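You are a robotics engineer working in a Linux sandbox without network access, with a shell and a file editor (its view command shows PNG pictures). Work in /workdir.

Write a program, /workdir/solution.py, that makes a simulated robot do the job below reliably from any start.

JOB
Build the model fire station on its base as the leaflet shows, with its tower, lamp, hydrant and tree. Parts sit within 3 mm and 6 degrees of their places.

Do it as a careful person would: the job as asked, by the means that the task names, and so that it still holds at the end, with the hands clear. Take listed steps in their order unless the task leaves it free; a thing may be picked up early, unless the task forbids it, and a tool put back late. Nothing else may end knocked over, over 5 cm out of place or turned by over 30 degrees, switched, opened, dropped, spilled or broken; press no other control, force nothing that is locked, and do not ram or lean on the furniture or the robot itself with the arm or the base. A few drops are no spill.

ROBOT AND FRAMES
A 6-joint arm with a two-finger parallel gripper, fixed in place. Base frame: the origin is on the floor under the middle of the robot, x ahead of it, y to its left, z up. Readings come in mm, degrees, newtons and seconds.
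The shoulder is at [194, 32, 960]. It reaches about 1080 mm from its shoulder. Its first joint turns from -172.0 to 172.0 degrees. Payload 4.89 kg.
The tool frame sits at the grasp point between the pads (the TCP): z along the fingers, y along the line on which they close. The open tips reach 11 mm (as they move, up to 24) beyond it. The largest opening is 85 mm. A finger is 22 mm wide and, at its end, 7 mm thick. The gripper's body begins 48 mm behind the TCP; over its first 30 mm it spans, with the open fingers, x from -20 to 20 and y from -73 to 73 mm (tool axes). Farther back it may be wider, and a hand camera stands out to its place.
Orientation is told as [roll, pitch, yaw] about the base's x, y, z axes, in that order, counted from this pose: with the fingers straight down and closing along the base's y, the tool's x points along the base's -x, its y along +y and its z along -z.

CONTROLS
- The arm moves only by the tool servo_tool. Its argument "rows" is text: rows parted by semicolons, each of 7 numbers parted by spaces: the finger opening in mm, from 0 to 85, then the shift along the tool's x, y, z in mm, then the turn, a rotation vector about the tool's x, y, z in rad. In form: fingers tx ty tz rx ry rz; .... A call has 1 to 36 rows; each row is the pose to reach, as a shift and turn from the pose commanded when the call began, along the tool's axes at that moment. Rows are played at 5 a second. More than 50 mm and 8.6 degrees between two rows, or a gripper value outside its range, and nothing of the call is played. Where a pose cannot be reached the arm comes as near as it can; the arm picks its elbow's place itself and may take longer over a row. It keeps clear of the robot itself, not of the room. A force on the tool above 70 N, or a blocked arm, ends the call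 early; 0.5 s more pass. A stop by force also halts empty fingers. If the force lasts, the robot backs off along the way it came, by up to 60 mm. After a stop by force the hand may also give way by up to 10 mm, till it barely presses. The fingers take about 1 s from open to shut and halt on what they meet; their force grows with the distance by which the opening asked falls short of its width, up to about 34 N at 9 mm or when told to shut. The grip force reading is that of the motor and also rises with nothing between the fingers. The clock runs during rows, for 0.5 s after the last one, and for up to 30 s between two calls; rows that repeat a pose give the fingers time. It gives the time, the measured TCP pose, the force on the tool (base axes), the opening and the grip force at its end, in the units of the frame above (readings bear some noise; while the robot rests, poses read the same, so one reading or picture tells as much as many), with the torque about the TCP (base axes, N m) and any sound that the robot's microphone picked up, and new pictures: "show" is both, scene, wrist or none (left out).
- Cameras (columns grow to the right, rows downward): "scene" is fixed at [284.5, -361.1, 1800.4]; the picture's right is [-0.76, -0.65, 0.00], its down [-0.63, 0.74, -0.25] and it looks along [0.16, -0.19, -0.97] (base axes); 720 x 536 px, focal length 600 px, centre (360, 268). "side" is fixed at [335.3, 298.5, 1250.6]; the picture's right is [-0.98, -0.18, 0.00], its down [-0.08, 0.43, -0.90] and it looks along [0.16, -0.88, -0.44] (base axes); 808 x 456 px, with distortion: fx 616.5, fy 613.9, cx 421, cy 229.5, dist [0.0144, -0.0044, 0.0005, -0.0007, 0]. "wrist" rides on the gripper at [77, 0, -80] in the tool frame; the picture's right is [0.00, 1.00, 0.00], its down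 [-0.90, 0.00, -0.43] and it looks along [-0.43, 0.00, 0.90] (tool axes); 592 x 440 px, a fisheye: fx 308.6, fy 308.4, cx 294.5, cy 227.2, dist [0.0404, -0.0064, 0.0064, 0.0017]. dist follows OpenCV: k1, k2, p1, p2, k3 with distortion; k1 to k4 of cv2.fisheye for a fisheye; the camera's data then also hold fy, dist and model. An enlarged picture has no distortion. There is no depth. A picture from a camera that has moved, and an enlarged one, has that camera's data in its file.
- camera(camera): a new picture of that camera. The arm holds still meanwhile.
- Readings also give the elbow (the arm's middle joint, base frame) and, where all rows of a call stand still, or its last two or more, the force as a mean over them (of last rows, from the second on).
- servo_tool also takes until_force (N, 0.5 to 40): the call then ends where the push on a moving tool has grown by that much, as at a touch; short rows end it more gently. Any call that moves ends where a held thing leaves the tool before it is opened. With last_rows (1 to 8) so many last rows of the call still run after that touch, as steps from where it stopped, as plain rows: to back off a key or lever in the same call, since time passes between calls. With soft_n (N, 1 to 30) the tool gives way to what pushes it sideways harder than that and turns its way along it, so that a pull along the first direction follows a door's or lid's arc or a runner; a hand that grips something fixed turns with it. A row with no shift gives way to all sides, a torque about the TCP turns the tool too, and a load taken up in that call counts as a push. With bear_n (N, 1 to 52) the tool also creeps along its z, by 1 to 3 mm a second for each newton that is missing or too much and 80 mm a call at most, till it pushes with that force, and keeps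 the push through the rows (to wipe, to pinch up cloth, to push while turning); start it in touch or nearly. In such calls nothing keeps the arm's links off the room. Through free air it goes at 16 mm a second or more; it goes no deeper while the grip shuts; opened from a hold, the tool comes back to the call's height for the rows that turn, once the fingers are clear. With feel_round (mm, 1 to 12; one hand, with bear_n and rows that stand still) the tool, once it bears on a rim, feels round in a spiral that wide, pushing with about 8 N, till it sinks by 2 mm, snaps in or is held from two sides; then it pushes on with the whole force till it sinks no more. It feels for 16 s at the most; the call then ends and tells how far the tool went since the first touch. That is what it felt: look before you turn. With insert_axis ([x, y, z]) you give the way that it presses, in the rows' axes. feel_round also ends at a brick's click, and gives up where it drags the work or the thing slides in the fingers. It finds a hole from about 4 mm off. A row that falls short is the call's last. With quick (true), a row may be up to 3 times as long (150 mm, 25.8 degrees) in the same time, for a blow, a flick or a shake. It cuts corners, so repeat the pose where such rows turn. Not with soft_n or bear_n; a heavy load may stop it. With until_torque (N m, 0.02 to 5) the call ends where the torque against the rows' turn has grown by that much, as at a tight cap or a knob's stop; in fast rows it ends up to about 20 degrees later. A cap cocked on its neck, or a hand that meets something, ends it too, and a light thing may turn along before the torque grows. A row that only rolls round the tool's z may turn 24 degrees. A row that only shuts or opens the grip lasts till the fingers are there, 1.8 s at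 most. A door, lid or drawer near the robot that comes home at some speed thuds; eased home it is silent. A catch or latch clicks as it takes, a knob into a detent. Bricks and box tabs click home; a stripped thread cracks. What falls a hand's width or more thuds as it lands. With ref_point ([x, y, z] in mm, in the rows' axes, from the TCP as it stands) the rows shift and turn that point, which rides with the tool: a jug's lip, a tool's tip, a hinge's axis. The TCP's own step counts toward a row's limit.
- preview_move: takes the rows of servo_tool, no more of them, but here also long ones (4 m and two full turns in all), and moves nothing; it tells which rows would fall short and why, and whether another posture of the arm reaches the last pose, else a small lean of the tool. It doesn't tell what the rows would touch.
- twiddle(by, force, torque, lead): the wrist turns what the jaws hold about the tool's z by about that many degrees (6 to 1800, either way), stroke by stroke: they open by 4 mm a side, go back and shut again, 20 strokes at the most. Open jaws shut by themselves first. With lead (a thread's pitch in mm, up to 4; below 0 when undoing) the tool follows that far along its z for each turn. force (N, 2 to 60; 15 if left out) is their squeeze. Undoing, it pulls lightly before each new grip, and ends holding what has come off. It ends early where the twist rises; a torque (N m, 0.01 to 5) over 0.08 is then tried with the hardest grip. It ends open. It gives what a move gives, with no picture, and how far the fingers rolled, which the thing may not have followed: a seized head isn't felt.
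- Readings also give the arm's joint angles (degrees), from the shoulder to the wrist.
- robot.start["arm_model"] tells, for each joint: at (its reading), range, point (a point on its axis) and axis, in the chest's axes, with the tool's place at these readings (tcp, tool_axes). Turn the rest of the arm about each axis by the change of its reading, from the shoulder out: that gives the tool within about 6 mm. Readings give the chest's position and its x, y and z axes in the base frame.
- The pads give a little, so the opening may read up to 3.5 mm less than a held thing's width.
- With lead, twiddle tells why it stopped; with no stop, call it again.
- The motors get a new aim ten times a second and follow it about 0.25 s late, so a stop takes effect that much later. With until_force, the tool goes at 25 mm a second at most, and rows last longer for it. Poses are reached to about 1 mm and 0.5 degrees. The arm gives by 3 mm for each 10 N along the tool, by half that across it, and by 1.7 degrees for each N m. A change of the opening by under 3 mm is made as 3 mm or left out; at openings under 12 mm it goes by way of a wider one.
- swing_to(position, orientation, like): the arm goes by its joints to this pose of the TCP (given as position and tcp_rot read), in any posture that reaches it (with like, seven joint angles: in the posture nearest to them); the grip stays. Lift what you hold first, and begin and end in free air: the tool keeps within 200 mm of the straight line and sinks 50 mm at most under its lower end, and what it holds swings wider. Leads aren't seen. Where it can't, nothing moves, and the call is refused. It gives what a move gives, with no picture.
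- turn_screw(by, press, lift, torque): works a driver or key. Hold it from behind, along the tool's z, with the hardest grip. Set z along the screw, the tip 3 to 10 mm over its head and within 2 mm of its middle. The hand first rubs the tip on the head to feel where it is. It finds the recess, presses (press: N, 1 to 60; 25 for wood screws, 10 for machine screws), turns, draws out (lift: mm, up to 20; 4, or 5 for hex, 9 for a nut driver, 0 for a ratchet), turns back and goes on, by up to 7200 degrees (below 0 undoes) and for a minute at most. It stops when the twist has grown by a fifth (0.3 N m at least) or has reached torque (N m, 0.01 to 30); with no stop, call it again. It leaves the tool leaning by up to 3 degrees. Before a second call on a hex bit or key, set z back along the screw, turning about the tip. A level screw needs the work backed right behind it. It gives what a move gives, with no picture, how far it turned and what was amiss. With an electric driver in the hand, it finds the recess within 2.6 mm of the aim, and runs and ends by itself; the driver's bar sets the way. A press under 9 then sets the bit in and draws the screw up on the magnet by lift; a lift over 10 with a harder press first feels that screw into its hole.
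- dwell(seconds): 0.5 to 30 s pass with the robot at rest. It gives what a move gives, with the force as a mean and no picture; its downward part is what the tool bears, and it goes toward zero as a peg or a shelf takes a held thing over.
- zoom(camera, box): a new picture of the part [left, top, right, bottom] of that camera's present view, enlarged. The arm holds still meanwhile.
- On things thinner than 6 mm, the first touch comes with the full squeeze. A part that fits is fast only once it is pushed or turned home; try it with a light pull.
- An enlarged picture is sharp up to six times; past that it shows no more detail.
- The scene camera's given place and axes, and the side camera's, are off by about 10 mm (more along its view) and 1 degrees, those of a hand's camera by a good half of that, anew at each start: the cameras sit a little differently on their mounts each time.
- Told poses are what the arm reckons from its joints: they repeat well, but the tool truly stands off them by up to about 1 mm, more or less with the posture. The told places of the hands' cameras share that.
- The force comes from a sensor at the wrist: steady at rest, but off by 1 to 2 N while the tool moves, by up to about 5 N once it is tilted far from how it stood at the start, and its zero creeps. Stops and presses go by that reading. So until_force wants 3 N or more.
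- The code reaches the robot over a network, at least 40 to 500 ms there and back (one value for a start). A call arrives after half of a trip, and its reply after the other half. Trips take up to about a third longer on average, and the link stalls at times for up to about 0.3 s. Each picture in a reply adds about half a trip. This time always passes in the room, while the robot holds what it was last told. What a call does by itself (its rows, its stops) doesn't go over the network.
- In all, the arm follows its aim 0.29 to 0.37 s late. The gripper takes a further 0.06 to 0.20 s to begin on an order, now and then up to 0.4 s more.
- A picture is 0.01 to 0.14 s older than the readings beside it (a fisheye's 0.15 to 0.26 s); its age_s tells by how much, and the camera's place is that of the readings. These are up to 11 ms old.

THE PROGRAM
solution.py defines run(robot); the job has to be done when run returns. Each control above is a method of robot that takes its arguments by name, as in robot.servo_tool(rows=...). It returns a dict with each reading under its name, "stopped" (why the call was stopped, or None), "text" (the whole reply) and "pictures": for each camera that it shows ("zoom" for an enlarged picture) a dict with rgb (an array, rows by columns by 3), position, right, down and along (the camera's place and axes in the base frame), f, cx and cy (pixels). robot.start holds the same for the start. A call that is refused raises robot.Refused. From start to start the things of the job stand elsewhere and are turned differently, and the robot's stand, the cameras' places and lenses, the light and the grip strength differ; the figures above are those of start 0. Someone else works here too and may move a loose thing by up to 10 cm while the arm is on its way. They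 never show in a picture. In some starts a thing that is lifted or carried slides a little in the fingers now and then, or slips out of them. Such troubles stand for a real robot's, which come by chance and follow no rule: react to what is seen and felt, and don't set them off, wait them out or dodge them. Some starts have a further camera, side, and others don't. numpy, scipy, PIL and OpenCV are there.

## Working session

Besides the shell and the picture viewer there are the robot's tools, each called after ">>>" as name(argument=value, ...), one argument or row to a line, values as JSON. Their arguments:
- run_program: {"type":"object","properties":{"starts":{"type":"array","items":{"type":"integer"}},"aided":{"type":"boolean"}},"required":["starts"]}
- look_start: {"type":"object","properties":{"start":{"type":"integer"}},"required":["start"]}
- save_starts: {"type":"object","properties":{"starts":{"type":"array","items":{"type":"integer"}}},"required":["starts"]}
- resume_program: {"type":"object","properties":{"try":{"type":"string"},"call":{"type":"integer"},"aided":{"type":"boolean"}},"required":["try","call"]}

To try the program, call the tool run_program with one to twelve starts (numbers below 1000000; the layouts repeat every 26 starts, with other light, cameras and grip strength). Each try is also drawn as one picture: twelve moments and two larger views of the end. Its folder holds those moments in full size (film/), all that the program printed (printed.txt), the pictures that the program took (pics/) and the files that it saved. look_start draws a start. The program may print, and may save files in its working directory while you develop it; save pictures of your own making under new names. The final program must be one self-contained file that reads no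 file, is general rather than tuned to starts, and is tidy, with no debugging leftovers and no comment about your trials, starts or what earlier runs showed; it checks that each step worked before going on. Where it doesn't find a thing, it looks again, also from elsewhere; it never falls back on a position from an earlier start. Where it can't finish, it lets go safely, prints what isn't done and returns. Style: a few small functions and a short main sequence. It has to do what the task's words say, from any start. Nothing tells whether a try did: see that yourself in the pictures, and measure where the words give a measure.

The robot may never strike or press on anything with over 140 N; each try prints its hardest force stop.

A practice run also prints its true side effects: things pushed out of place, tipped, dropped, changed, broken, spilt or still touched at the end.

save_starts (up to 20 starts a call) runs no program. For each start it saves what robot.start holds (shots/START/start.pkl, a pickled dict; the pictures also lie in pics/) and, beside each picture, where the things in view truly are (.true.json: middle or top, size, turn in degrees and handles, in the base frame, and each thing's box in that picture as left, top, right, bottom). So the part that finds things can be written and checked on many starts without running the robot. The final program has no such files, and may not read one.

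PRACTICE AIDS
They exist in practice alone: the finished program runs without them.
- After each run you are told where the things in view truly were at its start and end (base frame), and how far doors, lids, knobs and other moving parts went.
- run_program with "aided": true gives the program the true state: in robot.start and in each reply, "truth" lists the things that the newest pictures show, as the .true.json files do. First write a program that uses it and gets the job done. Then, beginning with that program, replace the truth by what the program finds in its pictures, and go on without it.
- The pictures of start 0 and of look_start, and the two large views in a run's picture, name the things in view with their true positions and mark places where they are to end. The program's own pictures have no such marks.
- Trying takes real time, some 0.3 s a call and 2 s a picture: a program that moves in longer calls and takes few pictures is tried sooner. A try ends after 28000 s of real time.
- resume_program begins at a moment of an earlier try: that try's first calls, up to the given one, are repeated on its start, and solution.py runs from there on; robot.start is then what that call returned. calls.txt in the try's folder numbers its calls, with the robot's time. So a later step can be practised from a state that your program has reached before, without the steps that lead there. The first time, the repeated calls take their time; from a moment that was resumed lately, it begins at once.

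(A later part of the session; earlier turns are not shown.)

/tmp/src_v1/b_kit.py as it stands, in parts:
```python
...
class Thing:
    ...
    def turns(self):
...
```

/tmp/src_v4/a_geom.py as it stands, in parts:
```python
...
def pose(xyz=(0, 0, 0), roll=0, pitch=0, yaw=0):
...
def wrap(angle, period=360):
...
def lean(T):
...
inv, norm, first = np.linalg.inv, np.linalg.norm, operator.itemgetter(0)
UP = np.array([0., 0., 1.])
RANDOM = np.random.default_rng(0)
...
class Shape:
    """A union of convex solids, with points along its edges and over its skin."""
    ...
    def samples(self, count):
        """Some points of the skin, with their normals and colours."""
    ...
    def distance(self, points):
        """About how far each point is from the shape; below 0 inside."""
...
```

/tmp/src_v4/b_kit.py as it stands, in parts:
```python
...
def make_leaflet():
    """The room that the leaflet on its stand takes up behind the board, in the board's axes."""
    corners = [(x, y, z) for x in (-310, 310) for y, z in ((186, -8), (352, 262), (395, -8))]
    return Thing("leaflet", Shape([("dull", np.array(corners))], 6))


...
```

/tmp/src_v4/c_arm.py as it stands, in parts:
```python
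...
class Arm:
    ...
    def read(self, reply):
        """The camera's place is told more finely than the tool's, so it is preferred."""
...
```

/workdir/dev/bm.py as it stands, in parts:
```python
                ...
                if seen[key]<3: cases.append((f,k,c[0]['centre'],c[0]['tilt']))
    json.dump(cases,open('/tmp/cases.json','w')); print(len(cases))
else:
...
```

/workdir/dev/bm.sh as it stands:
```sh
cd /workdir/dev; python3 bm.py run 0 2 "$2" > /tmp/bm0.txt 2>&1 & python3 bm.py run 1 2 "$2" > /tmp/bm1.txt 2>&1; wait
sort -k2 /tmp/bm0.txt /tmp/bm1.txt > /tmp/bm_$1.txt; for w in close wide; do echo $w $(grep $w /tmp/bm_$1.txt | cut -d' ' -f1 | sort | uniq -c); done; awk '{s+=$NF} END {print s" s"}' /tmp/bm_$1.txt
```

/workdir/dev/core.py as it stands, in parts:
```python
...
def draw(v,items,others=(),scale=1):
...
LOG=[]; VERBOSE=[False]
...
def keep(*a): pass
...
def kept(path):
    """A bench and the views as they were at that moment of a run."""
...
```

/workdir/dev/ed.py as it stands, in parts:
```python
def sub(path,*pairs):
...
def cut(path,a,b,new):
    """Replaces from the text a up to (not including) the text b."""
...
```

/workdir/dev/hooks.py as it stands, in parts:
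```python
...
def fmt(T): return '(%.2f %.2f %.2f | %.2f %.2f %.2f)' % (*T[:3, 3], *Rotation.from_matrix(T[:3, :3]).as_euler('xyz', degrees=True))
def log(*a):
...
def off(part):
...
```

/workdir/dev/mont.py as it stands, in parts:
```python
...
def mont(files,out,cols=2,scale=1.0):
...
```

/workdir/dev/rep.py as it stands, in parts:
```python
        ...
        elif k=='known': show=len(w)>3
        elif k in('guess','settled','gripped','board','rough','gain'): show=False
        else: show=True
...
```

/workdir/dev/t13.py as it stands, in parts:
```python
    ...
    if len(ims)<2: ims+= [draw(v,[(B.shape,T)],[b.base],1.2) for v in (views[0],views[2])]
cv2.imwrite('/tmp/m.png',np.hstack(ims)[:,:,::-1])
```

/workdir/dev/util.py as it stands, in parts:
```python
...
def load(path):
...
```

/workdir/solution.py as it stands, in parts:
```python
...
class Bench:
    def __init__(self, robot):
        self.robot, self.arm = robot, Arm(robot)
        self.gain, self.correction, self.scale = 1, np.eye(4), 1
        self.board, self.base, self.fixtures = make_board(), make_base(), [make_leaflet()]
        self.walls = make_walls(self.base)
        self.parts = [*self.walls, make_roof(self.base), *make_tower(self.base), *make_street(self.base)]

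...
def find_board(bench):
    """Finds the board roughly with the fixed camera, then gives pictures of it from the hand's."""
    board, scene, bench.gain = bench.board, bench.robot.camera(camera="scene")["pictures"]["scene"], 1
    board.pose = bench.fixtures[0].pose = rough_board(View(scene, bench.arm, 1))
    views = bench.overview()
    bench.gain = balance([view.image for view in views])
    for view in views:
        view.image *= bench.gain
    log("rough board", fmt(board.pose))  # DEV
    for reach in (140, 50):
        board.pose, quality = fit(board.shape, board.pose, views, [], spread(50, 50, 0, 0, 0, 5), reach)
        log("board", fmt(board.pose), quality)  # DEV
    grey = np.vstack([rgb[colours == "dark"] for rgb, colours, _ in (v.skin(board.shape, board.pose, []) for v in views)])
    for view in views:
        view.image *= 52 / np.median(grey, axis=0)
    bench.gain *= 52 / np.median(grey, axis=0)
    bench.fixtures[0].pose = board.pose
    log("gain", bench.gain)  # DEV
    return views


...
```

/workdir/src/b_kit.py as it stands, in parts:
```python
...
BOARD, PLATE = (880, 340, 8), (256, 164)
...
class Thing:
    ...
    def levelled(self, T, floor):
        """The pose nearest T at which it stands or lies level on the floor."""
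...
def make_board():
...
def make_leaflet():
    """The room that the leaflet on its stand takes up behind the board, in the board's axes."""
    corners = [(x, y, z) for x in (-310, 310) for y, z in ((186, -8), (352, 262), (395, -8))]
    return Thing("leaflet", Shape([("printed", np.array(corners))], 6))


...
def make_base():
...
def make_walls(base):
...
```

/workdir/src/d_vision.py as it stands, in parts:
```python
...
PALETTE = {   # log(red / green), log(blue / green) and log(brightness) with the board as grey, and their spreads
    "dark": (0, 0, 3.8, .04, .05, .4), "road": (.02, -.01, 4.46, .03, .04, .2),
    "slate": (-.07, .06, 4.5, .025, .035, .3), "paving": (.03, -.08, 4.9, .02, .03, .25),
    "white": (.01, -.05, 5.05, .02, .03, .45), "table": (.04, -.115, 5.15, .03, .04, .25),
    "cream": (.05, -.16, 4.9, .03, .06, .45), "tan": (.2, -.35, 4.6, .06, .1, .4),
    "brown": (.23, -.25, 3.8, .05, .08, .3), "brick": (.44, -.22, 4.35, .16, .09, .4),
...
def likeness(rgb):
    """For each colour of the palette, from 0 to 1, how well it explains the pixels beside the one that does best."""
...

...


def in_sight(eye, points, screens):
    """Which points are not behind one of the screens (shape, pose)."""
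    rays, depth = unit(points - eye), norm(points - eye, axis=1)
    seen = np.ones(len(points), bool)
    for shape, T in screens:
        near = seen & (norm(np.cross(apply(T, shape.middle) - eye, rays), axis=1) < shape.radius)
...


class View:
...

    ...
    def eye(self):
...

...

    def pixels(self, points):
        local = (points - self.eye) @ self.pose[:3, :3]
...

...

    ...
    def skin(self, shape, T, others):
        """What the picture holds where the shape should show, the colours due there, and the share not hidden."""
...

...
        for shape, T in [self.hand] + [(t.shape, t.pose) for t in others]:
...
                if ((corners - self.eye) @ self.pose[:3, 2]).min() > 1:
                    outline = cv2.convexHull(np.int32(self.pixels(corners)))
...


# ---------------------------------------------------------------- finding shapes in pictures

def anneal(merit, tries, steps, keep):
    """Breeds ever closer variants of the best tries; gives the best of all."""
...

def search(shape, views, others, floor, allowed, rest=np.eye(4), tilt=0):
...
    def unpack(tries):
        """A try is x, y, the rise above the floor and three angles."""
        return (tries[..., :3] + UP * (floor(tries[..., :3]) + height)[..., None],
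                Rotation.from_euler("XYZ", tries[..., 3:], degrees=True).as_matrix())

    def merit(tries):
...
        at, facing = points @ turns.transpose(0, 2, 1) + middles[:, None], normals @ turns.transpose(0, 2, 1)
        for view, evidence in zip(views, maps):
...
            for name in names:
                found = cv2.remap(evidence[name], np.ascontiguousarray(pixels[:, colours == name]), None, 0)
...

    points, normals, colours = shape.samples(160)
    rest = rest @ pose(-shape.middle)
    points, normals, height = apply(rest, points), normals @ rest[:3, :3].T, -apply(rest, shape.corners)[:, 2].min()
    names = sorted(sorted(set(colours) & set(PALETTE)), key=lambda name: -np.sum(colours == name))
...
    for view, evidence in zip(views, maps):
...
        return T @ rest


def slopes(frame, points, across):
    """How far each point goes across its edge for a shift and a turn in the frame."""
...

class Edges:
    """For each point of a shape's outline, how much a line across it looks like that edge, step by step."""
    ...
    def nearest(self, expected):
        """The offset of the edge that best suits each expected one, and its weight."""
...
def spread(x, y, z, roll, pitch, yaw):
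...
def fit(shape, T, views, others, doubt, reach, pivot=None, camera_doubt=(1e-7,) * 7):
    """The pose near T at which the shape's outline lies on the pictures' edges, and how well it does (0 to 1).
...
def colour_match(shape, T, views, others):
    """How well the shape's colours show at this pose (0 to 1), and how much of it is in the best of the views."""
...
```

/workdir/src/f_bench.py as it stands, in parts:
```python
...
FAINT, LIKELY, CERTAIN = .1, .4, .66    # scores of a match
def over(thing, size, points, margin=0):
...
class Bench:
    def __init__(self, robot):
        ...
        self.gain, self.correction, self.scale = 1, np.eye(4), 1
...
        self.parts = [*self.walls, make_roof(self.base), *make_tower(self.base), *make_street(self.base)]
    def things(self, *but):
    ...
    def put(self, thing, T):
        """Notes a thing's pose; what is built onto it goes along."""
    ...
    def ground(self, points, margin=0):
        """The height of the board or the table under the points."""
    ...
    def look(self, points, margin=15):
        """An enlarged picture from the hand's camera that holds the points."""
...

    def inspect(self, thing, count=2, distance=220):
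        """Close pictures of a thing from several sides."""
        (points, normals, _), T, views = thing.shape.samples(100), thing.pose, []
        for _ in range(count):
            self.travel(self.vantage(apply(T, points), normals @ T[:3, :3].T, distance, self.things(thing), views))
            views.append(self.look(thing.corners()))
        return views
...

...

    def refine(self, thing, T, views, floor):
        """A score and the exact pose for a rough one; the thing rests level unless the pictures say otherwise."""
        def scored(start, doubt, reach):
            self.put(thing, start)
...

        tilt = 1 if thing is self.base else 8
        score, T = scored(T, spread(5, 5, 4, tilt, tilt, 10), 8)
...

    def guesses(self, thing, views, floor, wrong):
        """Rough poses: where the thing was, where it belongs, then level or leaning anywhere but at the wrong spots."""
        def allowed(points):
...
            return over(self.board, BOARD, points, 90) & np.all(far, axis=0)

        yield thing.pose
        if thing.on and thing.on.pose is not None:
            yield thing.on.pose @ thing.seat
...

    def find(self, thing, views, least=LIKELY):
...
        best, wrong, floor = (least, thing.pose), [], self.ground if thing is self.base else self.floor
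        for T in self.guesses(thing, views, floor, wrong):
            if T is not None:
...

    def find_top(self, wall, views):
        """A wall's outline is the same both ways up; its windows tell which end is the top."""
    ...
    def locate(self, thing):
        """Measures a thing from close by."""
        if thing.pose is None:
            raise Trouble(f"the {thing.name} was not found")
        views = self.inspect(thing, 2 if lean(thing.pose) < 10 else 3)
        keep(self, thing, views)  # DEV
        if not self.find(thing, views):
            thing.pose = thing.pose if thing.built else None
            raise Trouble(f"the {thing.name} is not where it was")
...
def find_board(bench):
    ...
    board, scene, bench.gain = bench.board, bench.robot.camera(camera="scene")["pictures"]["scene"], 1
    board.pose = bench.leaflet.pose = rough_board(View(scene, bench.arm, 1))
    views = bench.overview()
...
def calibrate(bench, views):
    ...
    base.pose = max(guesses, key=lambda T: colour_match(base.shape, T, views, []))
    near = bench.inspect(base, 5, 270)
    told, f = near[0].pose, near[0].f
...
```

```bash
cd /workdir/dev; cp -r ../src /tmp/src_v4; python3 - <<'EOF'
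from ed import *
cut('src/d_vision.py','    def evidence(self','# ---------------------------------------------------------------- finding shapes','''    def evidence(self, colour, others):
        """A map that is above 0 where the colour shows and no known thing explains it, and below 0 where it does not
        show and no known thing hides it."""
        hidden, explained = np.zeros((2, *self.image.shape[:2]), np.uint8)
        for shape, T in [self.hand] + [(t.shape, t.pose) for t in others]:
            for own, corners in ((own, apply(T, corners)) for own, corners in shape.solids):
                if ((corners - self.eye) @ self.pose[:3, 2]).min() > 1:
                    outline = cv2.convexHull(np.int32(self.pixels(corners)))
                    for mask in (hidden, explained)[:1 + akin(own, colour)]:
                        cv2.polylines(cv2.fillConvexPoly(mask, outline, 1), [outline], True, 1, 4)
        found = self.likenesses[colour] - .45
        return np.float32(found * np.where(found > 0, 1, 1 - .8 * hidden) * (1 - explained))


''')
sub('src/d_vision.py','''def in_sight(''','''def akin(own, colour):
    """Whether a solid of its own colour may pass for that colour."""
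    return own == "printed" or own in PALETTE and norm(np.subtract(PALETTE[own], PALETTE[colour])[:2]) < .28 or \\
        {own, colour} == {"red", "brick"}


def in_sight(''','''    def pixels(self''','''    @functools.cached_property
    def likenesses(self):
        return likeness(self.image)

    def pixels(self''')
sub('src/b_kit.py','Shape([("dull", np.array(corners))], 6)','Shape([("printed", np.array(corners))], 6)')
cut('src/d_vision.py','def search(','def slopes(','''def search(shape, views, others, floor, allowed, rest=np.eye(4), tilt=0):
    """By colours alone, the rough pose of a shape that rests that way on the floor; or None.
    It may lean by up to tilt degrees, and be propped up by as many millimetres."""
    def unpack(tries):
        """A try is x, y, the rise above the floor and three angles."""
        return (tries[..., :3] + UP * (floor(tries[..., :3]) + height)[..., None],
                Rotation.from_euler("XYZ", tries[..., 3:], degrees=True).as_matrix())

    def merit(tries):
        (middles, turns), total = unpack(tries), np.zeros(len(tries))
        at, facing = points @ turns.transpose(0, 2, 1) + middles[:, None], normals @ turns.transpose(0, 2, 1)
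        for view, evidence in zip(views, maps):
            sight = view.eye - middles
            pixels, area = view.pixels(at), (facing @ sight[..., None])[..., 0].clip(0)
            for name in names:
                found = cv2.remap(evidence[name], np.ascontiguousarray(pixels[:, colours == name]), None, 0)
                total += (found * area[:, colours == name]).sum(1) / norm(sight, axis=1) ** 3
        return total - (~allowed(middles) | (abs(tries[:, 2]) > tilt))

    points, normals, colours = shape.samples(160)
    rest = rest @ pose(-shape.middle)
    points, normals, height = apply(rest, points), normals @ rest[:3, :3].T, -apply(rest, shape.corners)[:, 2].min()
    names = sorted(sorted(set(colours) & set(PALETTE)), key=lambda name: -np.sum(colours == name))
    maps, seeds = [{name: view.evidence(name, others) for name in names} for view in views], []
    for view, evidence in zip(views, maps):
        pixels = (np.argwhere(cv2.blur(evidence[names[0]], (3, 3)) > .35)[:, ::-1] - view.centre) / view.f
        rays, rise = np.c_[pixels, np.ones(len(pixels))] @ view.pose[:3, :3].T, RANDOM.uniform(0, tilt, (len(pixels), 1))
        seeds.append(np.c_[(view.eye + rays * (floor(view.eye) + height + rise - view.eye[2]) / rays[:, 2:])[:, :2], rise])
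    seeds, count = np.vstack(seeds)[allowed(np.vstack(seeds))], 2500 + 50 * tilt
    if len(seeds):
        tries = np.c_[RANDOM.choice(seeds, count), RANDOM.uniform(-1, 1, (count, 3)) * (tilt, tilt, 180)]
        T, steps = np.eye(4), [shape.radius / 5] * 2 + [min(tilt, 15)] * 3 + [12]
        T[:3, 3], T[:3, :3] = unpack(anneal(merit, tries, steps, 25))
        return T @ rest


''')
cut('src/f_bench.py','    def refine(self','    def find_top(','''    def score(self, thing, T, quality, views):
        """How likely the thing is at T: its edges and colours show, and it is in sight and not inside anything."""
        shape, others, corners = thing.shape, self.things(thing), apply(T, thing.shape.corners)
        match, shown = colour_match(shape, T, views, others)
        sunk, inside = (self.ground(corners, -4) - corners[:, 2]).max() > 3, 0
        for other in others if thing.on else ():
            if other is not self.leaflet and not (other is thing.on and norm((other.pose @ thing.seat - T)[:3, 3]) < 8):
                points = apply(inv(T) @ other.pose, other.shape.skin)
                inside += (shape.distance(points[norm(points - shape.middle, axis=1) < shape.radius]) < -1.6).sum()
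        return quality * match * min(1, .5 + 1.5 * shown) * (not sunk) / (1 + (inside / 40) ** 2)

    def refine(self, thing, T, views, floor):
        """A score and the exact pose for a rough one; the thing rests level unless the pictures say otherwise."""
        def scored(start, doubt, reach):
            self.put(thing, start)
            T, quality = fit(thing.shape, start, views, self.things(thing), doubt, reach)
            return self.score(thing, T, quality, views), T

        tilt = 1 if thing is self.base else 8
        score, T = scored(T, spread(5, 5, 4, tilt, tilt, 10), 8)
        if FAINT < score < CERTAIN:
            score, T = max((score, T), scored(T, spread(5, 5, 5, tilt, tilt, 10), 12), key=first)
        return max((score - .06, T), scored(thing.levelled(T, floor), spread(5, 5, .2, 0, 0, 5), 6), key=first)

    def guesses(self, thing, views, floor, wrong):
        """Rough poses: where the thing was, where it belongs, then level or leaning anywhere but at the wrong spots."""
        def allowed(points):
            far = [norm((points - spot)[:, :2], axis=1) > thing.shape.radius for spot in wrong]
            return over(self.board, BOARD, points, 90) & np.all(far, axis=0)

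        yield thing.pose
        if thing.on and thing.on.pose is not None:
            yield thing.on.pose @ thing.seat
        for tilt, rest in itertools.product((0, 10, 35, 120) if thing.on else (0, 0), (thing.rests * 3)[:3]):
            yield search(thing.shape, views, self.things(thing) if thing.on else [], floor, allowed, rest, tilt)

    def find(self, thing, views, least=LIKELY):
        """Searches the views for a thing, upright or fallen. If it is there, notes its pose and gives its score."""
        best, wrong, floor = (least, thing.pose), [], self.ground if thing is self.base else self.floor
        for T in self.guesses(thing, views, floor, wrong):
            if T is not None:
                score, T = self.refine(thing, T, views, floor)
                log("  guess", "%.2f" % score, fmt(T @ pose(thing.shape.middle)))  # DEV
                best = max(best, (score - .03 * (best[0] > least), T), key=first)
                if score > CERTAIN:
                    break
                if colour_match(thing.shape, T, views, self.things(thing))[0] < .4 and not thing.windows:
                    wrong.append(apply(T, thing.shape.middle))
        self.put(thing, best[1])
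        log("find", thing.name, len(views), "%.2f" % best[0], best[0] > least and (fmt(thing.pose), off(thing)))  # DEV
        return best[0] * (best[0] > least)

''')
sub('src/f_bench.py','''        self.board, self.base, self.fixtures = make_board(), make_base(), [make_leaflet()]
        self.walls = make_walls(self.base)''','''        self.board, self.base, self.leaflet = make_board(), make_base(), make_leaflet()
        self.walls, self.fixtures = make_walls(self.base), [self.leaflet]''')
s=open('../src/f_bench.py').read().replace('bench.fixtures[0]','bench.leaflet'); open('../src/f_bench.py','w').write(s)
sub('dev/rep.py',"elif k in('settled'","elif k in('guess','settled'")
EOF
timeout 570 bash bm.sh new; grep -v '^OK' /tmp/bm_new.txt
```

```text
close 7 BAD 45 OK 2 near
wide 9 BAD 16 OK 5 near
442 s
near 024_start7/k0127 right wall wide tilt 51 z 796.0 score 0.37 err 15 51 10s
BAD 024_start7/k0133 right wall close tilt 51 z 796.0 score 0.47 err 184 39 6s
BAD 024_start8/k0045 long wall wide tilt 84 z 795.0 score 0.41 err 43 6 10s
BAD 024_start8/k0158 long wall close tilt 99 z 749.0 score 0.27 err 30 0 7s
BAD 024_start8/k0171 long wall wide tilt 99 z 749.0 score 0.42 err 80 2 9s
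BAD 024_start8/k0177 long wall close tilt 99 z 749.0 score 0.16 err 71 9 8s
BAD 032_start10/k0048 long wall wide tilt 42 z 862.0 score 0.40 err 30 8 11s
BAD 032_start10/k0094 long wall wide tilt 149 z 777.0 score 0.13 err 554 31 8s
BAD 032_start10/k0113 long wall wide tilt 149 z 777.0 score 0.24 err 94 31 8s
near 032_start10/k0119 long wall close tilt 149 z 777.0 score 0.42 err 10 31 8s
near 032_start12/k0369 name wall wide tilt 69 z 756.0 score 0.45 err 13 69 10s
BAD 032_start13/k0048 long wall wide tilt 42 z 865.0 score 0.33 err 31 6 10s
near 032_start13/k0079 tower wide tilt 80 z 780.0 score 0.56 err 4 19 13s
BAD 032_start13/k0110 left wall wide tilt 83 z 745.0 score 0.37 err 405 83 10s
BAD 032_start13/k0114 long wall close tilt 36 z 803.0 score 0.15 err 451 11 5s
BAD 032_start13/k0127 long wall wide tilt 36 z 803.0 score 0.19 err 36 48 10s
BAD 032_start13/k0133 long wall close tilt 36 z 803.0 score 0.18 err 426 36 7s
BAD 032_start13/k0150 left wall close tilt 83 z 745.0 score 0.53 err 410 6 6s
BAD 032_start13/k0163 left wall wide tilt 83 z 745.0 score 0.37 err 47 52 8s
BAD 032_start13/k0169 left wall close tilt 83 z 745.0 score 0.60 err 440 7 10s
near 032_start141/k0494 tree wide tilt 95 z 785.0 score 0.30 err 11 59 11s
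near 032_start141/k0513 tree wide tilt 95 z 785.0 score 0.26 err 20 2 11s
near 032_start141/k0519 tree close tilt 95 z 785.0 score 0.36 err 5 15 7s
```

```bash
cd /workdir/dev; cat > bv.py <<'EOF'
from core import *
ims=[]
for f,k,c,tilt in [c for c in json.load(open('/tmp/cases.json')) if re.search(sys.argv[1],c[0]+' '+c[1])]:
    b,by,views,d=kept(f); p=by[k]; LOG.clear(); ok=b.find(p,views,FAINT); c=np.array(c)
    print(f[8:],k,c,tilt); 
    for l in sorted([l for l in LOG if 'guess' in l[0]],key=lambda l:-float(l[1]))[:int(sys.argv[2])]: print('   ',*l[1:])
    for v in sorted(views,key=lambda v:norm(v.pixels(c)-v.centre))[:2]:
        im=draw(v,[(p.shape,p.pose)] if ok else [],b.things(p),2); r=int(2*1.5*p.shape.radius*v.f/norm(v.eye-c)); u=(2*v.pixels(c)).astype(int)
        ims.append(cv2.resize(cv2.getRectSubPix(im,(2*r,2*r),tuple(map(float,u))),(380,380)))
mont(ims,'/tmp/m.png',4)
EOF
rm /tmp/m.png; python3 bv.py '7/k0127|8/k0045|8/k0171|10/k0048|13/k0163.*left|141/k0494' 2
```

```text
024_start7/k0127.pkl right wall [ 565. -376.  796.] 51
    0.40 (567.93 -392.09 799.16 | -92.35 90.00 0.00)
    0.35 (555.68 -386.11 827.61 | 138.76 17.33 -127.64)
024_start8/k0045.pkl long wall [ 858. -423.  795.] 84
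    0.33 (819.56 -416.76 820.12 | 30.86 76.52 106.03)
    0.27 (814.11 -423.75 813.59 | 5.28 76.51 -121.99)
024_start8/k0171.pkl long wall [ 456. -173.  749.] 99
    0.44 (497.53 -186.07 811.40 | -130.84 79.33 97.99)
    0.23 (484.59 -164.01 790.56 | -0.00 0.00 -100.73)
032_start10/k0048.pkl long wall [ 554. -466.  862.] 42
    0.43 (553.21 -495.35 865.44 | 165.98 48.39 78.87)
    0.35 (576.17 -482.03 809.89 | -0.00 0.00 89.90)
032_start13/k0163.pkl left wall [441. -65. 745.] 83
    0.32 (448.80 -74.58 782.29 | -0.00 0.00 -132.59)
    0.31 (448.95 -74.33 782.28 | -0.00 0.00 -132.24)
032_start141/k0494.pkl tree [ 540. -619.  785.] 95
    0.35 (546.18 -625.72 784.66 | -34.84 12.60 154.92)
    0.33 (548.86 -628.51 785.78 | -0.00 -79.00 4.19)
```

View /tmp/m.png

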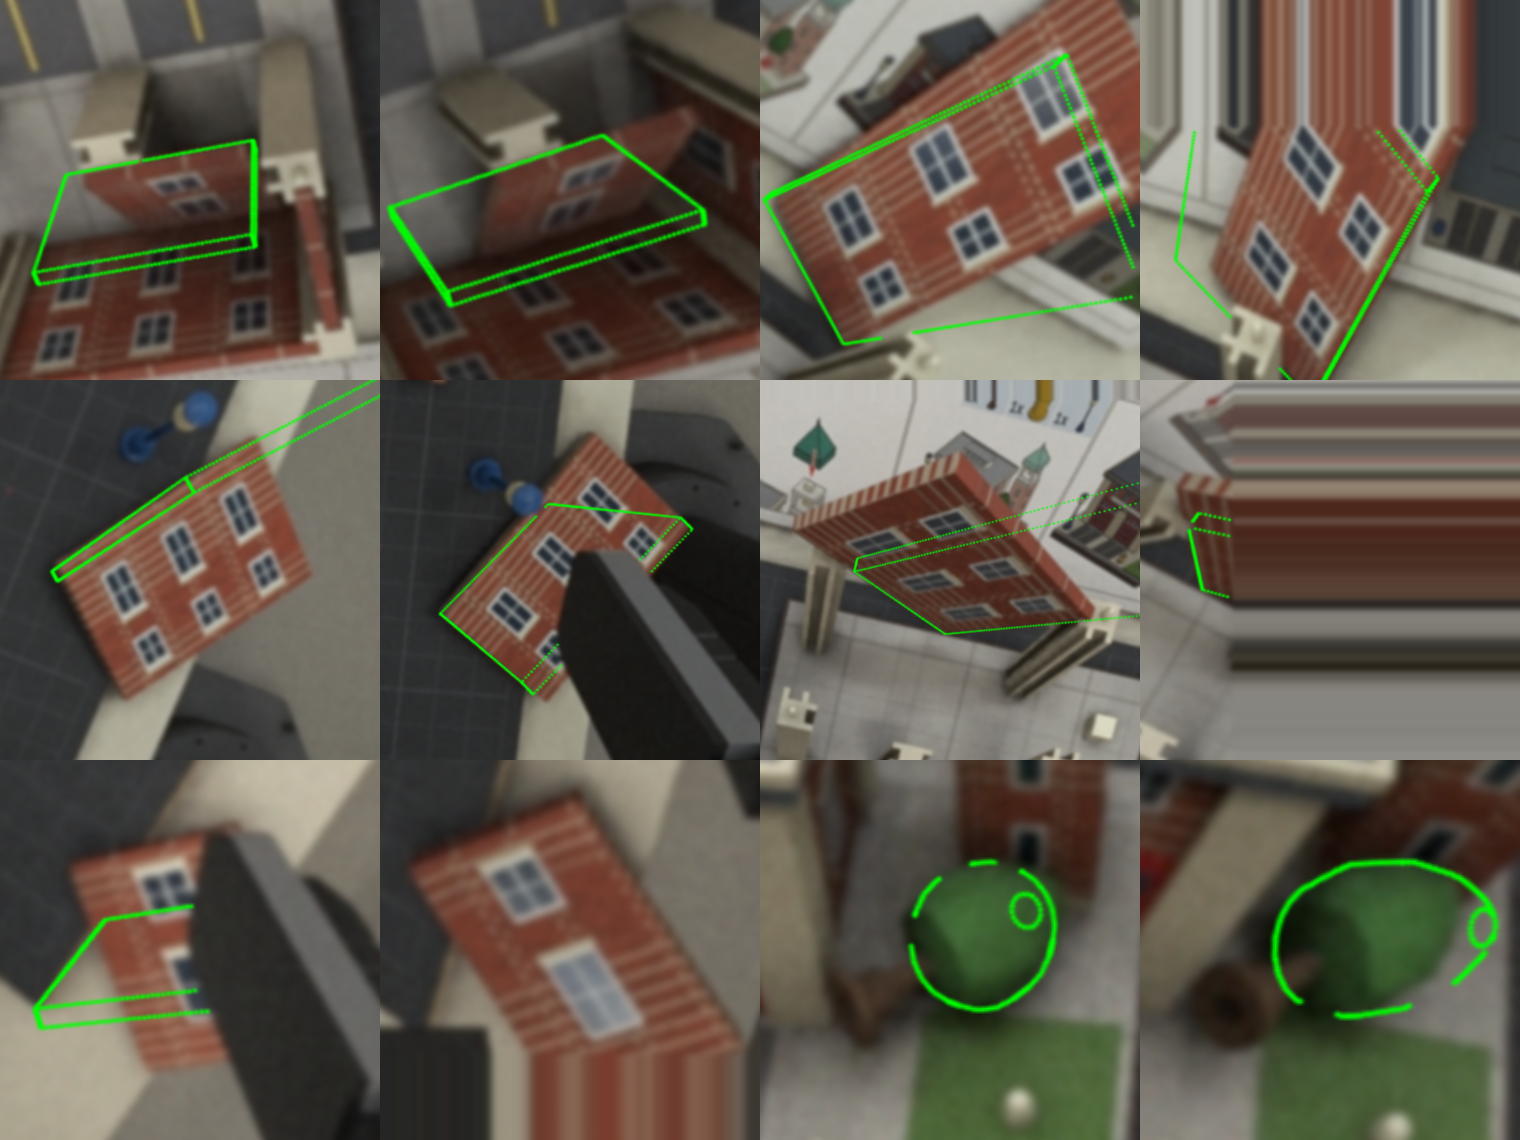

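```bash
cd /workdir/dev; python3 - <<'EOF'
from ed import *
import json
sub('src/d_vision.py','np.where(found > 0, 1, 1 - .8 * hidden) * (1 - explained))','np.where(found > 0, 1 - .7 * explained, 1 - .6 * hidden))',
'''        """A map that is above 0 where the colour shows and no known thing explains it, and below 0 where it does not
        show and no known thing hides it."""''','''        """A map that is above 0 where the colour shows, else below; less so where known things explain or hide it."""''',
'''(found * area[:, colours == name]).sum(1) / norm(sight, axis=1) ** 3''','''(found * area[:, colours == name]).sum(1) / norm(sight, axis=1) ** 3 / found.shape[1] ** .5''')
sub('src/f_bench.py','''        shape, others, corners = thing.shape, self.things(thing), apply(T, thing.shape.corners)''','''        shape, others, skin = thing.shape, self.things(thing), apply(T, thing.shape.skin)''',
'''(self.ground(corners, -4) - corners[:, 2]).max() > 3, 0''','''(over(self.board, BOARD, skin, 20) & (skin[:, 2] < self.ground(skin, -4) - 3)).any(), 0''')
import re
c=[c for c in json.load(open('/tmp/cases.json')) if not re.search(r'13/k0(114|133|150|169)|7/k0133',c[0])]; json.dump(c,open('/tmp/cases.json','w'))
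EOF
timeout 570 bash bm.sh new; grep -v '^OK' /tmp/bm_new.txt; grep '^OK.*close' /tmp/bm_new.txt | sed 's/.*score //; s/ .*//' | sort | tr '\n' ' '
```

```text
close 1 BAD 48 OK
wide 5 BAD 18 OK 7 near
395 s
BAD 023_start19/k0098 right wall wide tilt 20 z 793.0 score 0.57 err 259 70 9s
near 023_start53/k0362 belfry wide tilt 90 z 765.0 score 0.40 err 3 7 9s
near 024_start7/k0127 right wall wide tilt 51 z 796.0 score 0.43 err 14 51 11s
near 024_start8/k0045 long wall wide tilt 84 z 795.0 score 0.43 err 18 6 9s
near 032_start10/k0094 long wall wide tilt 149 z 777.0 score 0.65 err 10 31 9s
near 032_start10/k0113 long wall wide tilt 149 z 777.0 score 0.53 err 16 48 9s
near 032_start10/k0759 hydrant wide tilt 89 z 754.0 score 0.58 err 2 22 8s
BAD 032_start12/k0369 name wall wide tilt 69 z 756.0 score 0.49 err 198 10 9s
BAD 032_start12/k0373 name wall close tilt 69 z 756.0 score 0.37 err 153 30 6s
BAD 032_start13/k0110 left wall wide tilt 83 z 745.0 score 0.37 err 405 83 11s
BAD 032_start13/k0127 long wall wide tilt 36 z 803.0 score 0.22 err 32 44 10s
BAD 032_start13/k0163 left wall wide tilt 83 z 745.0 score 0.66 err 41 43 3s
near 032_start141/k0494 tree wide tilt 95 z 785.0 score 0.38 err 8 49 11s
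0.45 0.48 0.52 0.53 0.54 0.54 0.56 0.58 0.58 0.59 0.59 0.60 0.60 0.65 0.65 0.65 0.67 0.67 0.68 0.69 0.70 0.70 0.71 0.71 0.71 0.71 0.72 0.73 0.73 0.73 0.74 0.74 0.75 0.76 0.76 0.76 0.77 0.78 0.78 0.79 0.79 0.79 0.82 0.84 0.84 0.89 0.89 0.90 
```

```bash
cd /workdir/dev; python3 - <<'EOF'
from ed import *
sub('src/d_vision.py','def evidence(self, colour, others):','def evidence(self, colour, others, discount):','1 - .7 * explained','1 - discount * explained',
'rest=np.eye(4), tilt=0):','rest=np.eye(4), tilt=0, discount=1):','view.evidence(name, others)','view.evidence(name, others, discount)')
sub('src/f_bench.py','''other.shape.skin)
                inside += (shape.distance(points[norm(points - shape.middle, axis=1) < shape.radius]) < -1.6).sum()''','''other.shape.skin - 2 * other.shape.normals)
                inside += (shape.distance(points[norm(points - shape.middle, axis=1) < shape.radius]) < -.7).sum()''',
'''        for tilt, rest in itertools.product((0, 10, 35, 120) if thing.on else (0, 0), (thing.rests * 3)[:3]):
            yield search(thing.shape, views, self.things(thing) if thing.on else [], floor, allowed, rest, tilt)''',
'''        others = self.things(thing) if thing.on else []
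        for tilt, discount in ((0, 1), (10, 1), (35, 1), (120, 1), (35, .7), (120, .7)) if thing.on else [(0, 1)]:
            for rest in (thing.rests * 3)[:3]:
                yield search(thing.shape, views, others, floor, allowed, rest, tilt, discount)''',
'''    def inspect(self, thing, count=2, distance=220):
        """Close pictures of a thing from several sides."""
        (points, normals, _), T, views = thing.shape.samples(100), thing.pose, []''','''    def inspect(self, thing, count, views=(), distance=220, margin=15):
        """Adds close pictures of a thing from further sides to the views."""
        (points, normals, _), T, views = thing.shape.samples(100), thing.pose, list(views)''',
'views.append(self.look(thing.corners()))','views.append(self.look(thing.corners(), margin))','bench.inspect(base, 5, 270)','bench.inspect(base, 5, distance=270)',
'''        """Measures a thing from close by."""''','''        """Measures a thing from close by; where it has fallen or the match is weak, from more sides."""''',
'''        views = self.inspect(thing, 2 if lean(thing.pose) < 10 else 3)
        keep(self, thing, views)  # DEV
        if not self.find(thing, views):
''','''        views = self.inspect(thing, 2, margin=40 if thing.tries else 15)
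        score = self.find(thing, views, FAINT)
        if score < CERTAIN or lean(thing.pose) > 10:
            views = self.inspect(thing, 2, views, margin=25)
            keep(self, thing, views)  # DEV
            score = self.find(thing, views)
        if not score:
''')
EOF
timeout 575 bash bm.sh new; grep -v '^OK' /tmp/bm_new.txt
```

```text
close 1 BAD 48 OK
wide 7 BAD 21 OK 2 near
565 s
near 023_start53/k0362 belfry wide tilt 90 z 765.0 score 0.41 err 2 90 14s
BAD 024_start7/k0127 right wall wide tilt 51 z 796.0 score 0.46 err 47 35 16s
BAD 024_start7/k0155 right wall close tilt 51 z 796.0 score 0.50 err 158 39 12s
BAD 024_start8/k0045 long wall wide tilt 84 z 795.0 score 0.62 err 30 45 12s
BAD 032_start10/k0094 long wall wide tilt 149 z 777.0 score 0.34 err 95 47 13s
BAD 032_start10/k0113 long wall wide tilt 149 z 777.0 score 0.35 err 76 48 12s
BAD 032_start12/k0369 name wall wide tilt 69 z 756.0 score 0.56 err 193 10 15s
near 032_start13/k0079 tower wide tilt 80 z 780.0 score 0.58 err 4 19 16s
BAD 032_start13/k0110 left wall wide tilt 83 z 745.0 score 0.46 err 413 0 15s
BAD 032_start13/k0127 long wall wide tilt 36 z 803.0 score 0.28 err 37 49 12s
```

```bash
cd /workdir/dev; rm /tmp/m.png; python3 bv.py '7/k0155|12/k0369|13/k0110.*left|13/k0127.*long' 3
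```

```text
024_start7/k0155.pkl right wall [ 565. -376.  796.] 51
    0.47 (591.67 -475.64 928.87 | 120.53 -54.97 162.16)
    0.38 (557.93 -386.42 801.15 | 90.46 40.34 2.53)
    0.32 (556.02 -374.90 809.27 | -0.00 0.00 -88.28)
032_start12/k0369.pkl name wall [ 422. -407.  756.] 69
    0.46 (419.95 -407.10 755.21 | 114.15 -0.02 85.97)
    0.46 (419.76 -406.78 750.38 | 90.00 0.00 86.08)
    0.45 (419.74 -406.86 750.38 | 90.00 0.00 86.07)
032_start13/k0110.pkl left wall [441. -65. 745.] 83
    0.37 (728.46 -345.73 810.24 | 0.00 0.00 -6.96)
    0.37 (719.47 -384.26 810.27 | 0.00 0.00 89.43)
    0.35 (723.51 -376.04 798.54 | 120.55 80.25 -152.25)
032_start13/k0127.pkl long wall [ 726. -378.  803.] 36
    0.24 (711.04 -389.96 833.57 | -19.29 79.16 72.40)
    0.22 (706.45 -397.99 832.50 | -76.19 50.53 12.99)
    0.16 (707.99 -400.99 831.23 | -88.92 90.00 0.00)
```

View /tmp/m.png

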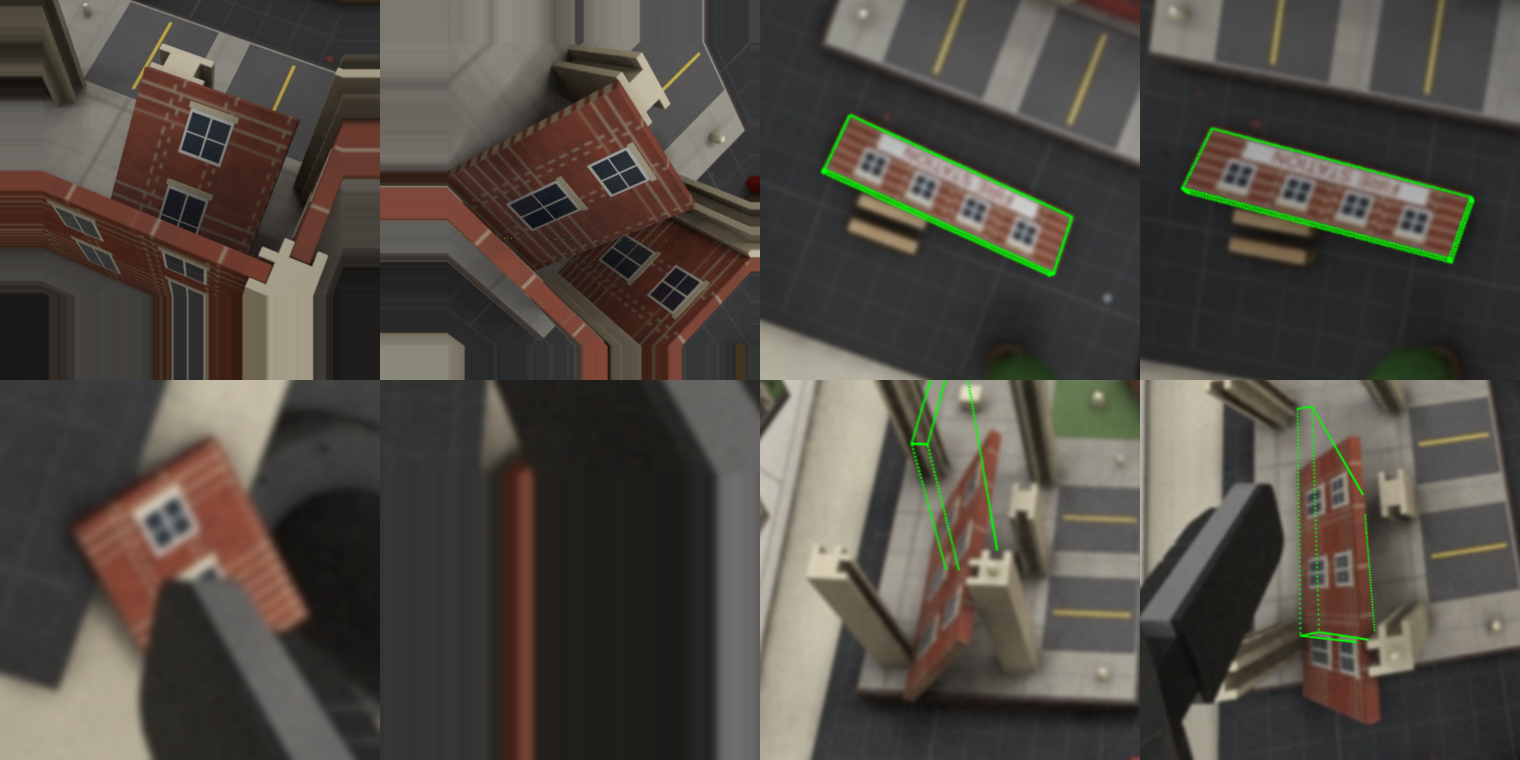

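```bash
cd /workdir/dev; cat > bs.py <<'EOF'
from core import *
rows=[]; _score=Bench.score
def score(s,thing,T,quality,views):
    m,sh=colour_match(thing.shape,T,views,s.things(thing)); r=_score(s,thing,T,quality,views)
    E=Edges(thing.shape,T,views,s.things(thing),1); w=E.nearest(np.zeros(len(E.points)))[1] if len(E.points)>7 else np.zeros(1)
    rows.append((CASE,thing.name,norm(apply(T,thing.shape.middle)-C),min(abs(wrap(lean(T)-TILT,180)),abs(wrap(lean(T)+TILT,180))),quality,m,sh,r,np.minimum(2.5*w,1).mean(),len(w)))
    return r
Bench.score=score
for CASE,k,C,TILT in json.load(open('/tmp/cases.json'))[int(sys.argv[1])::2]:
    b,by,views,d=kept(CASE); b.find(by[k],views,FAINT)
pickle.dump(rows,open('/tmp/rows%s.pkl'%sys.argv[1],'wb'))
EOF
python3 bs.py 0 & python3 bs.py 1; wait; cat > bs2.py <<'EOF'
import pickle,numpy as np,collections
R=pickle.load(open('/tmp/rows0.pkl','rb'))+pickle.load(open('/tmp/rows1.pkl','rb'))
G=collections.defaultdict(list)
for r in R: G[r[0],r[1]].append(r[2:])
F={'now':lambda q,m,s:q*m,'sat.6':lambda q,m,s:q*np.minimum(1,m/.6),'sat.7':lambda q,m,s:q*np.minimum(1,m/.7),'sqrt':lambda q,m,s:q*m**.5,'strict':lambda q,m,s:s*m,'strict sat.6':lambda q,m,s:s*np.minimum(1,m/.6)}
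for name,f in F.items():
    T,X=[],[]
    for (c,k),g in G.items():
        e,a,q,m,sh,r,s,n=np.array(g).T; v=f(q,m,s)*r/(q*m+1e-9); ok=(e<(6 if k=='spire' else 3))&(a<4); bad=(e>12)|(a>15)
        if ok.any() and bad.any(): T.append(v[ok].max()); X.append(v[bad].max())
    T,X=np.array(T),np.array(X); print('%-13s n %d true'%(name,len(T)),np.percentile(T,[0,10,50]).round(2),'false',np.percentile(X,[50,90,100]).round(2),'ratio',np.sort(X/T)[-8:].round(2))
M=collections.defaultdict(list)
for (c,k),g in G.items():
    e,a,q,m,sh,r,s,n=np.array(g).T; ok=(e<(6 if k=='spire' else 3))&(a<4)
    if ok.any(): i=np.argmax(r*ok); M[k].append('%.2f/%.2f'%(q[i],m[i]))
for k in M: print(k,*M[k][:9])
EOF
python3 bs2.py
```

```text
now           n 45 true [0.   0.53 0.67] false [0.37 0.54 0.67] ratio [0.83 0.91 1.01 1.25 1.3   inf  inf  inf]
sat.6         n 45 true [0.   0.62 0.83] false [0.46 0.68 0.9 ] ratio [0.92 1.   1.05 1.07 1.14  inf  inf  inf]
sat.7         n 45 true [0.   0.62 0.83] false [0.45 0.68 0.84] ratio [0.91 0.96 1.   1.07 1.14  inf  inf  inf]
sqrt          n 45 true [0.   0.58 0.74] false [0.41 0.6  0.73] ratio [0.91 0.94 1.   1.15 1.18  inf  inf  inf]
strict        n 45 true [0.   0.41 0.58] false [0.27 0.46 0.53] ratio [0.81 0.82 1.03 1.2  1.5   inf  inf  inf]
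strict sat.6  n 45 true [0.   0.47 0.71] false [0.34 0.57 0.67] ratio [0.87 1.03 1.03 1.07 1.24  inf  inf  inf]
spire 0.95/1.00 0.91/1.00 0.78/0.99 0.34/0.04
right wall 0.87/0.84 0.92/0.99
belfry 0.52/0.73 0.76/0.72 0.89/0.83 0.88/0.78 0.87/0.70 0.85/0.77
long wall 0.94/1.00 0.77/0.80 0.83/0.78 0.92/0.86 0.93/0.81 0.78/0.81 0.89/0.77 0.90/0.85 0.96/0.87
left wall 0.79/0.89 0.96/0.82 0.95/0.84 0.95/0.82 0.91/0.83 0.91/0.83 0.90/0.85 0.74/0.89 0.97/0.82
right door 0.97/0.96 0.72/0.99 0.88/0.93
hydrant 0.85/1.00 0.79/0.98 0.67/1.00 0.82/0.99
left door 0.96/0.94 0.90/1.00 0.96/0.93
name wall 0.71/0.74 0.88/0.68 0.98/0.66
tree 0.64/0.88 0.65/0.93 0.73/0.90 0.76/0.92 0.71/0.94 0.68/0.90 0.61/0.89
tower 0.86/0.91/workdir/dev/bs2.py:11: RuntimeWarning: divide by zero encountered in divide
  T,X=np.array(T),np.array(X); print('%-13s n %d true'%(name,len(T)),np.percentile(T,[0,10,50]).round(2),'false',np.percentile(X,[50,90,100]).round(2),'ratio',np.sort(X/T)[-8:].round(2))
```

```bash
cd /workdir/dev; cat > bs3.py <<'EOF'
exec(open('bs2.py').read().split('F={')[0])
for (c,k),g in G.items():
    e,a,q,m,sh,r,s,n=np.array(g).T; ok=(e<(6 if k=='spire' else 3))&(a<4); bad=(e>12)|(a>15)
    if not ok.any(): print(c[8:],k,'never right; nearest',np.array(g)[np.argmin(e+a)].round(2).tolist()); continue
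    if bad.any() and r[bad].max()>.85*r[ok].max():
        print(c[8:],k,np.array(g)[np.argmax((r+q/100)*ok)].round(2).tolist(),np.array(g)[np.argmax(r*bad)].round(2).tolist())
EOF
python3 bs3.py
```

```text
023_start53/k0362.pkl belfry [3.0, 0.0, 0.52, 0.73, 1.0, 0.38, 0.39, 1283.0] [193.82, 25.64, 0.69, 0.88, 0.2, 0.49, 0.6, 63.0]
024_start6/k0098.pkl left wall never right; nearest [3.18, 1.58, 0.88, 0.9, 1.0, 0.79, 0.77, 526.0]
024_start7/k0155.pkl right wall never right; nearest [10.39, 1.41, 0.33, 0.78, 0.98, 0.23, 0.22, 677.0]
024_start8/k0045.pkl long wall never right; nearest [29.35, 11.13, 0.37, 0.59, 0.51, 0.0, 0.27, 638.0]
032_start12/k0369.pkl name wall [2.11, 3.87, 0.71, 0.74, 1.0, 0.52, 0.57, 799.0] [193.01, 9.56, 0.76, 0.86, 1.0, 0.65, 0.59, 607.0]
032_start12/k0780.pkl spire [4.26, 0.64, 0.91, 1.0, 1.0, 0.0, 0.79, 910.0] [27.26, 0.33, 0.63, 0.83, 1.0, 0.52, 0.51, 1164.0]
032_start13/k0110.pkl left wall never right; nearest [406.36, 1.82, 0.51, 0.69, 0.87, 0.12, 0.39, 529.0]
032_start13/k0163.pkl left wall [2.6, 1.15, 0.62, 0.79, 0.53, 0.0, 0.49, 227.0] [422.69, 5.9, 0.72, 0.76, 0.85, 0.51, 0.58, 594.0]
032_start141/k0380.pkl belfry never right; nearest [4.79, 0.0, 0.48, 0.73, 1.0, 0.35, 0.37, 1444.0]
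024_start7/k0127.pkl right wall never right; nearest [14.1, 15.75, 0.37, 0.87, 0.88, 0.12, 0.23, 403.0]
032_start10/k0094.pkl long wall never right; nearest [72.38, 31.0, 0.37, 0.47, 0.9, 0.17, 0.25, 919.0]
032_start10/k0113.pkl long wall never right; nearest [96.89, 27.34, 0.56, 0.43, 0.87, 0.24, 0.39, 565.0]
032_start10/k0759.pkl hydrant [1.28, 0.0, 0.67, 1.0, 1.0, 0.67, 0.52, 416.0] [1.54, 22.93, 0.68, 1.0, 1.0, 0.67, 0.53, 543.0]
032_start12/k0373.pkl name wall [1.64, 0.31, 0.98, 0.66, 0.99, 0.65, 0.87, 317.0] [6.1, 21.0, 0.91, 0.65, 1.0, 0.59, 0.67, 323.0]
032_start12/k0774.pkl spire [4.05, 0.39, 0.89, 0.99, 1.0, 0.0, 0.79, 960.0] [10.5, 30.03, 0.42, 0.9, 1.0, 0.38, 0.33, 1061.0]
032_start13/k0079.pkl tower never right; nearest [3.84, 0.72, 0.74, 0.94, 1.0, 0.63, 0.64, 1456.0]
032_start13/k0127.pkl long wall never right; nearest [23.49, 4.83, 0.45, 0.8, 0.86, 0.05, 0.34, 1012.0]
032_start141/k0494.pkl tree never right; nearest [2.96, 6.0, 0.4, 0.76, 0.99, 0.28, 0.29, 711.0]
```

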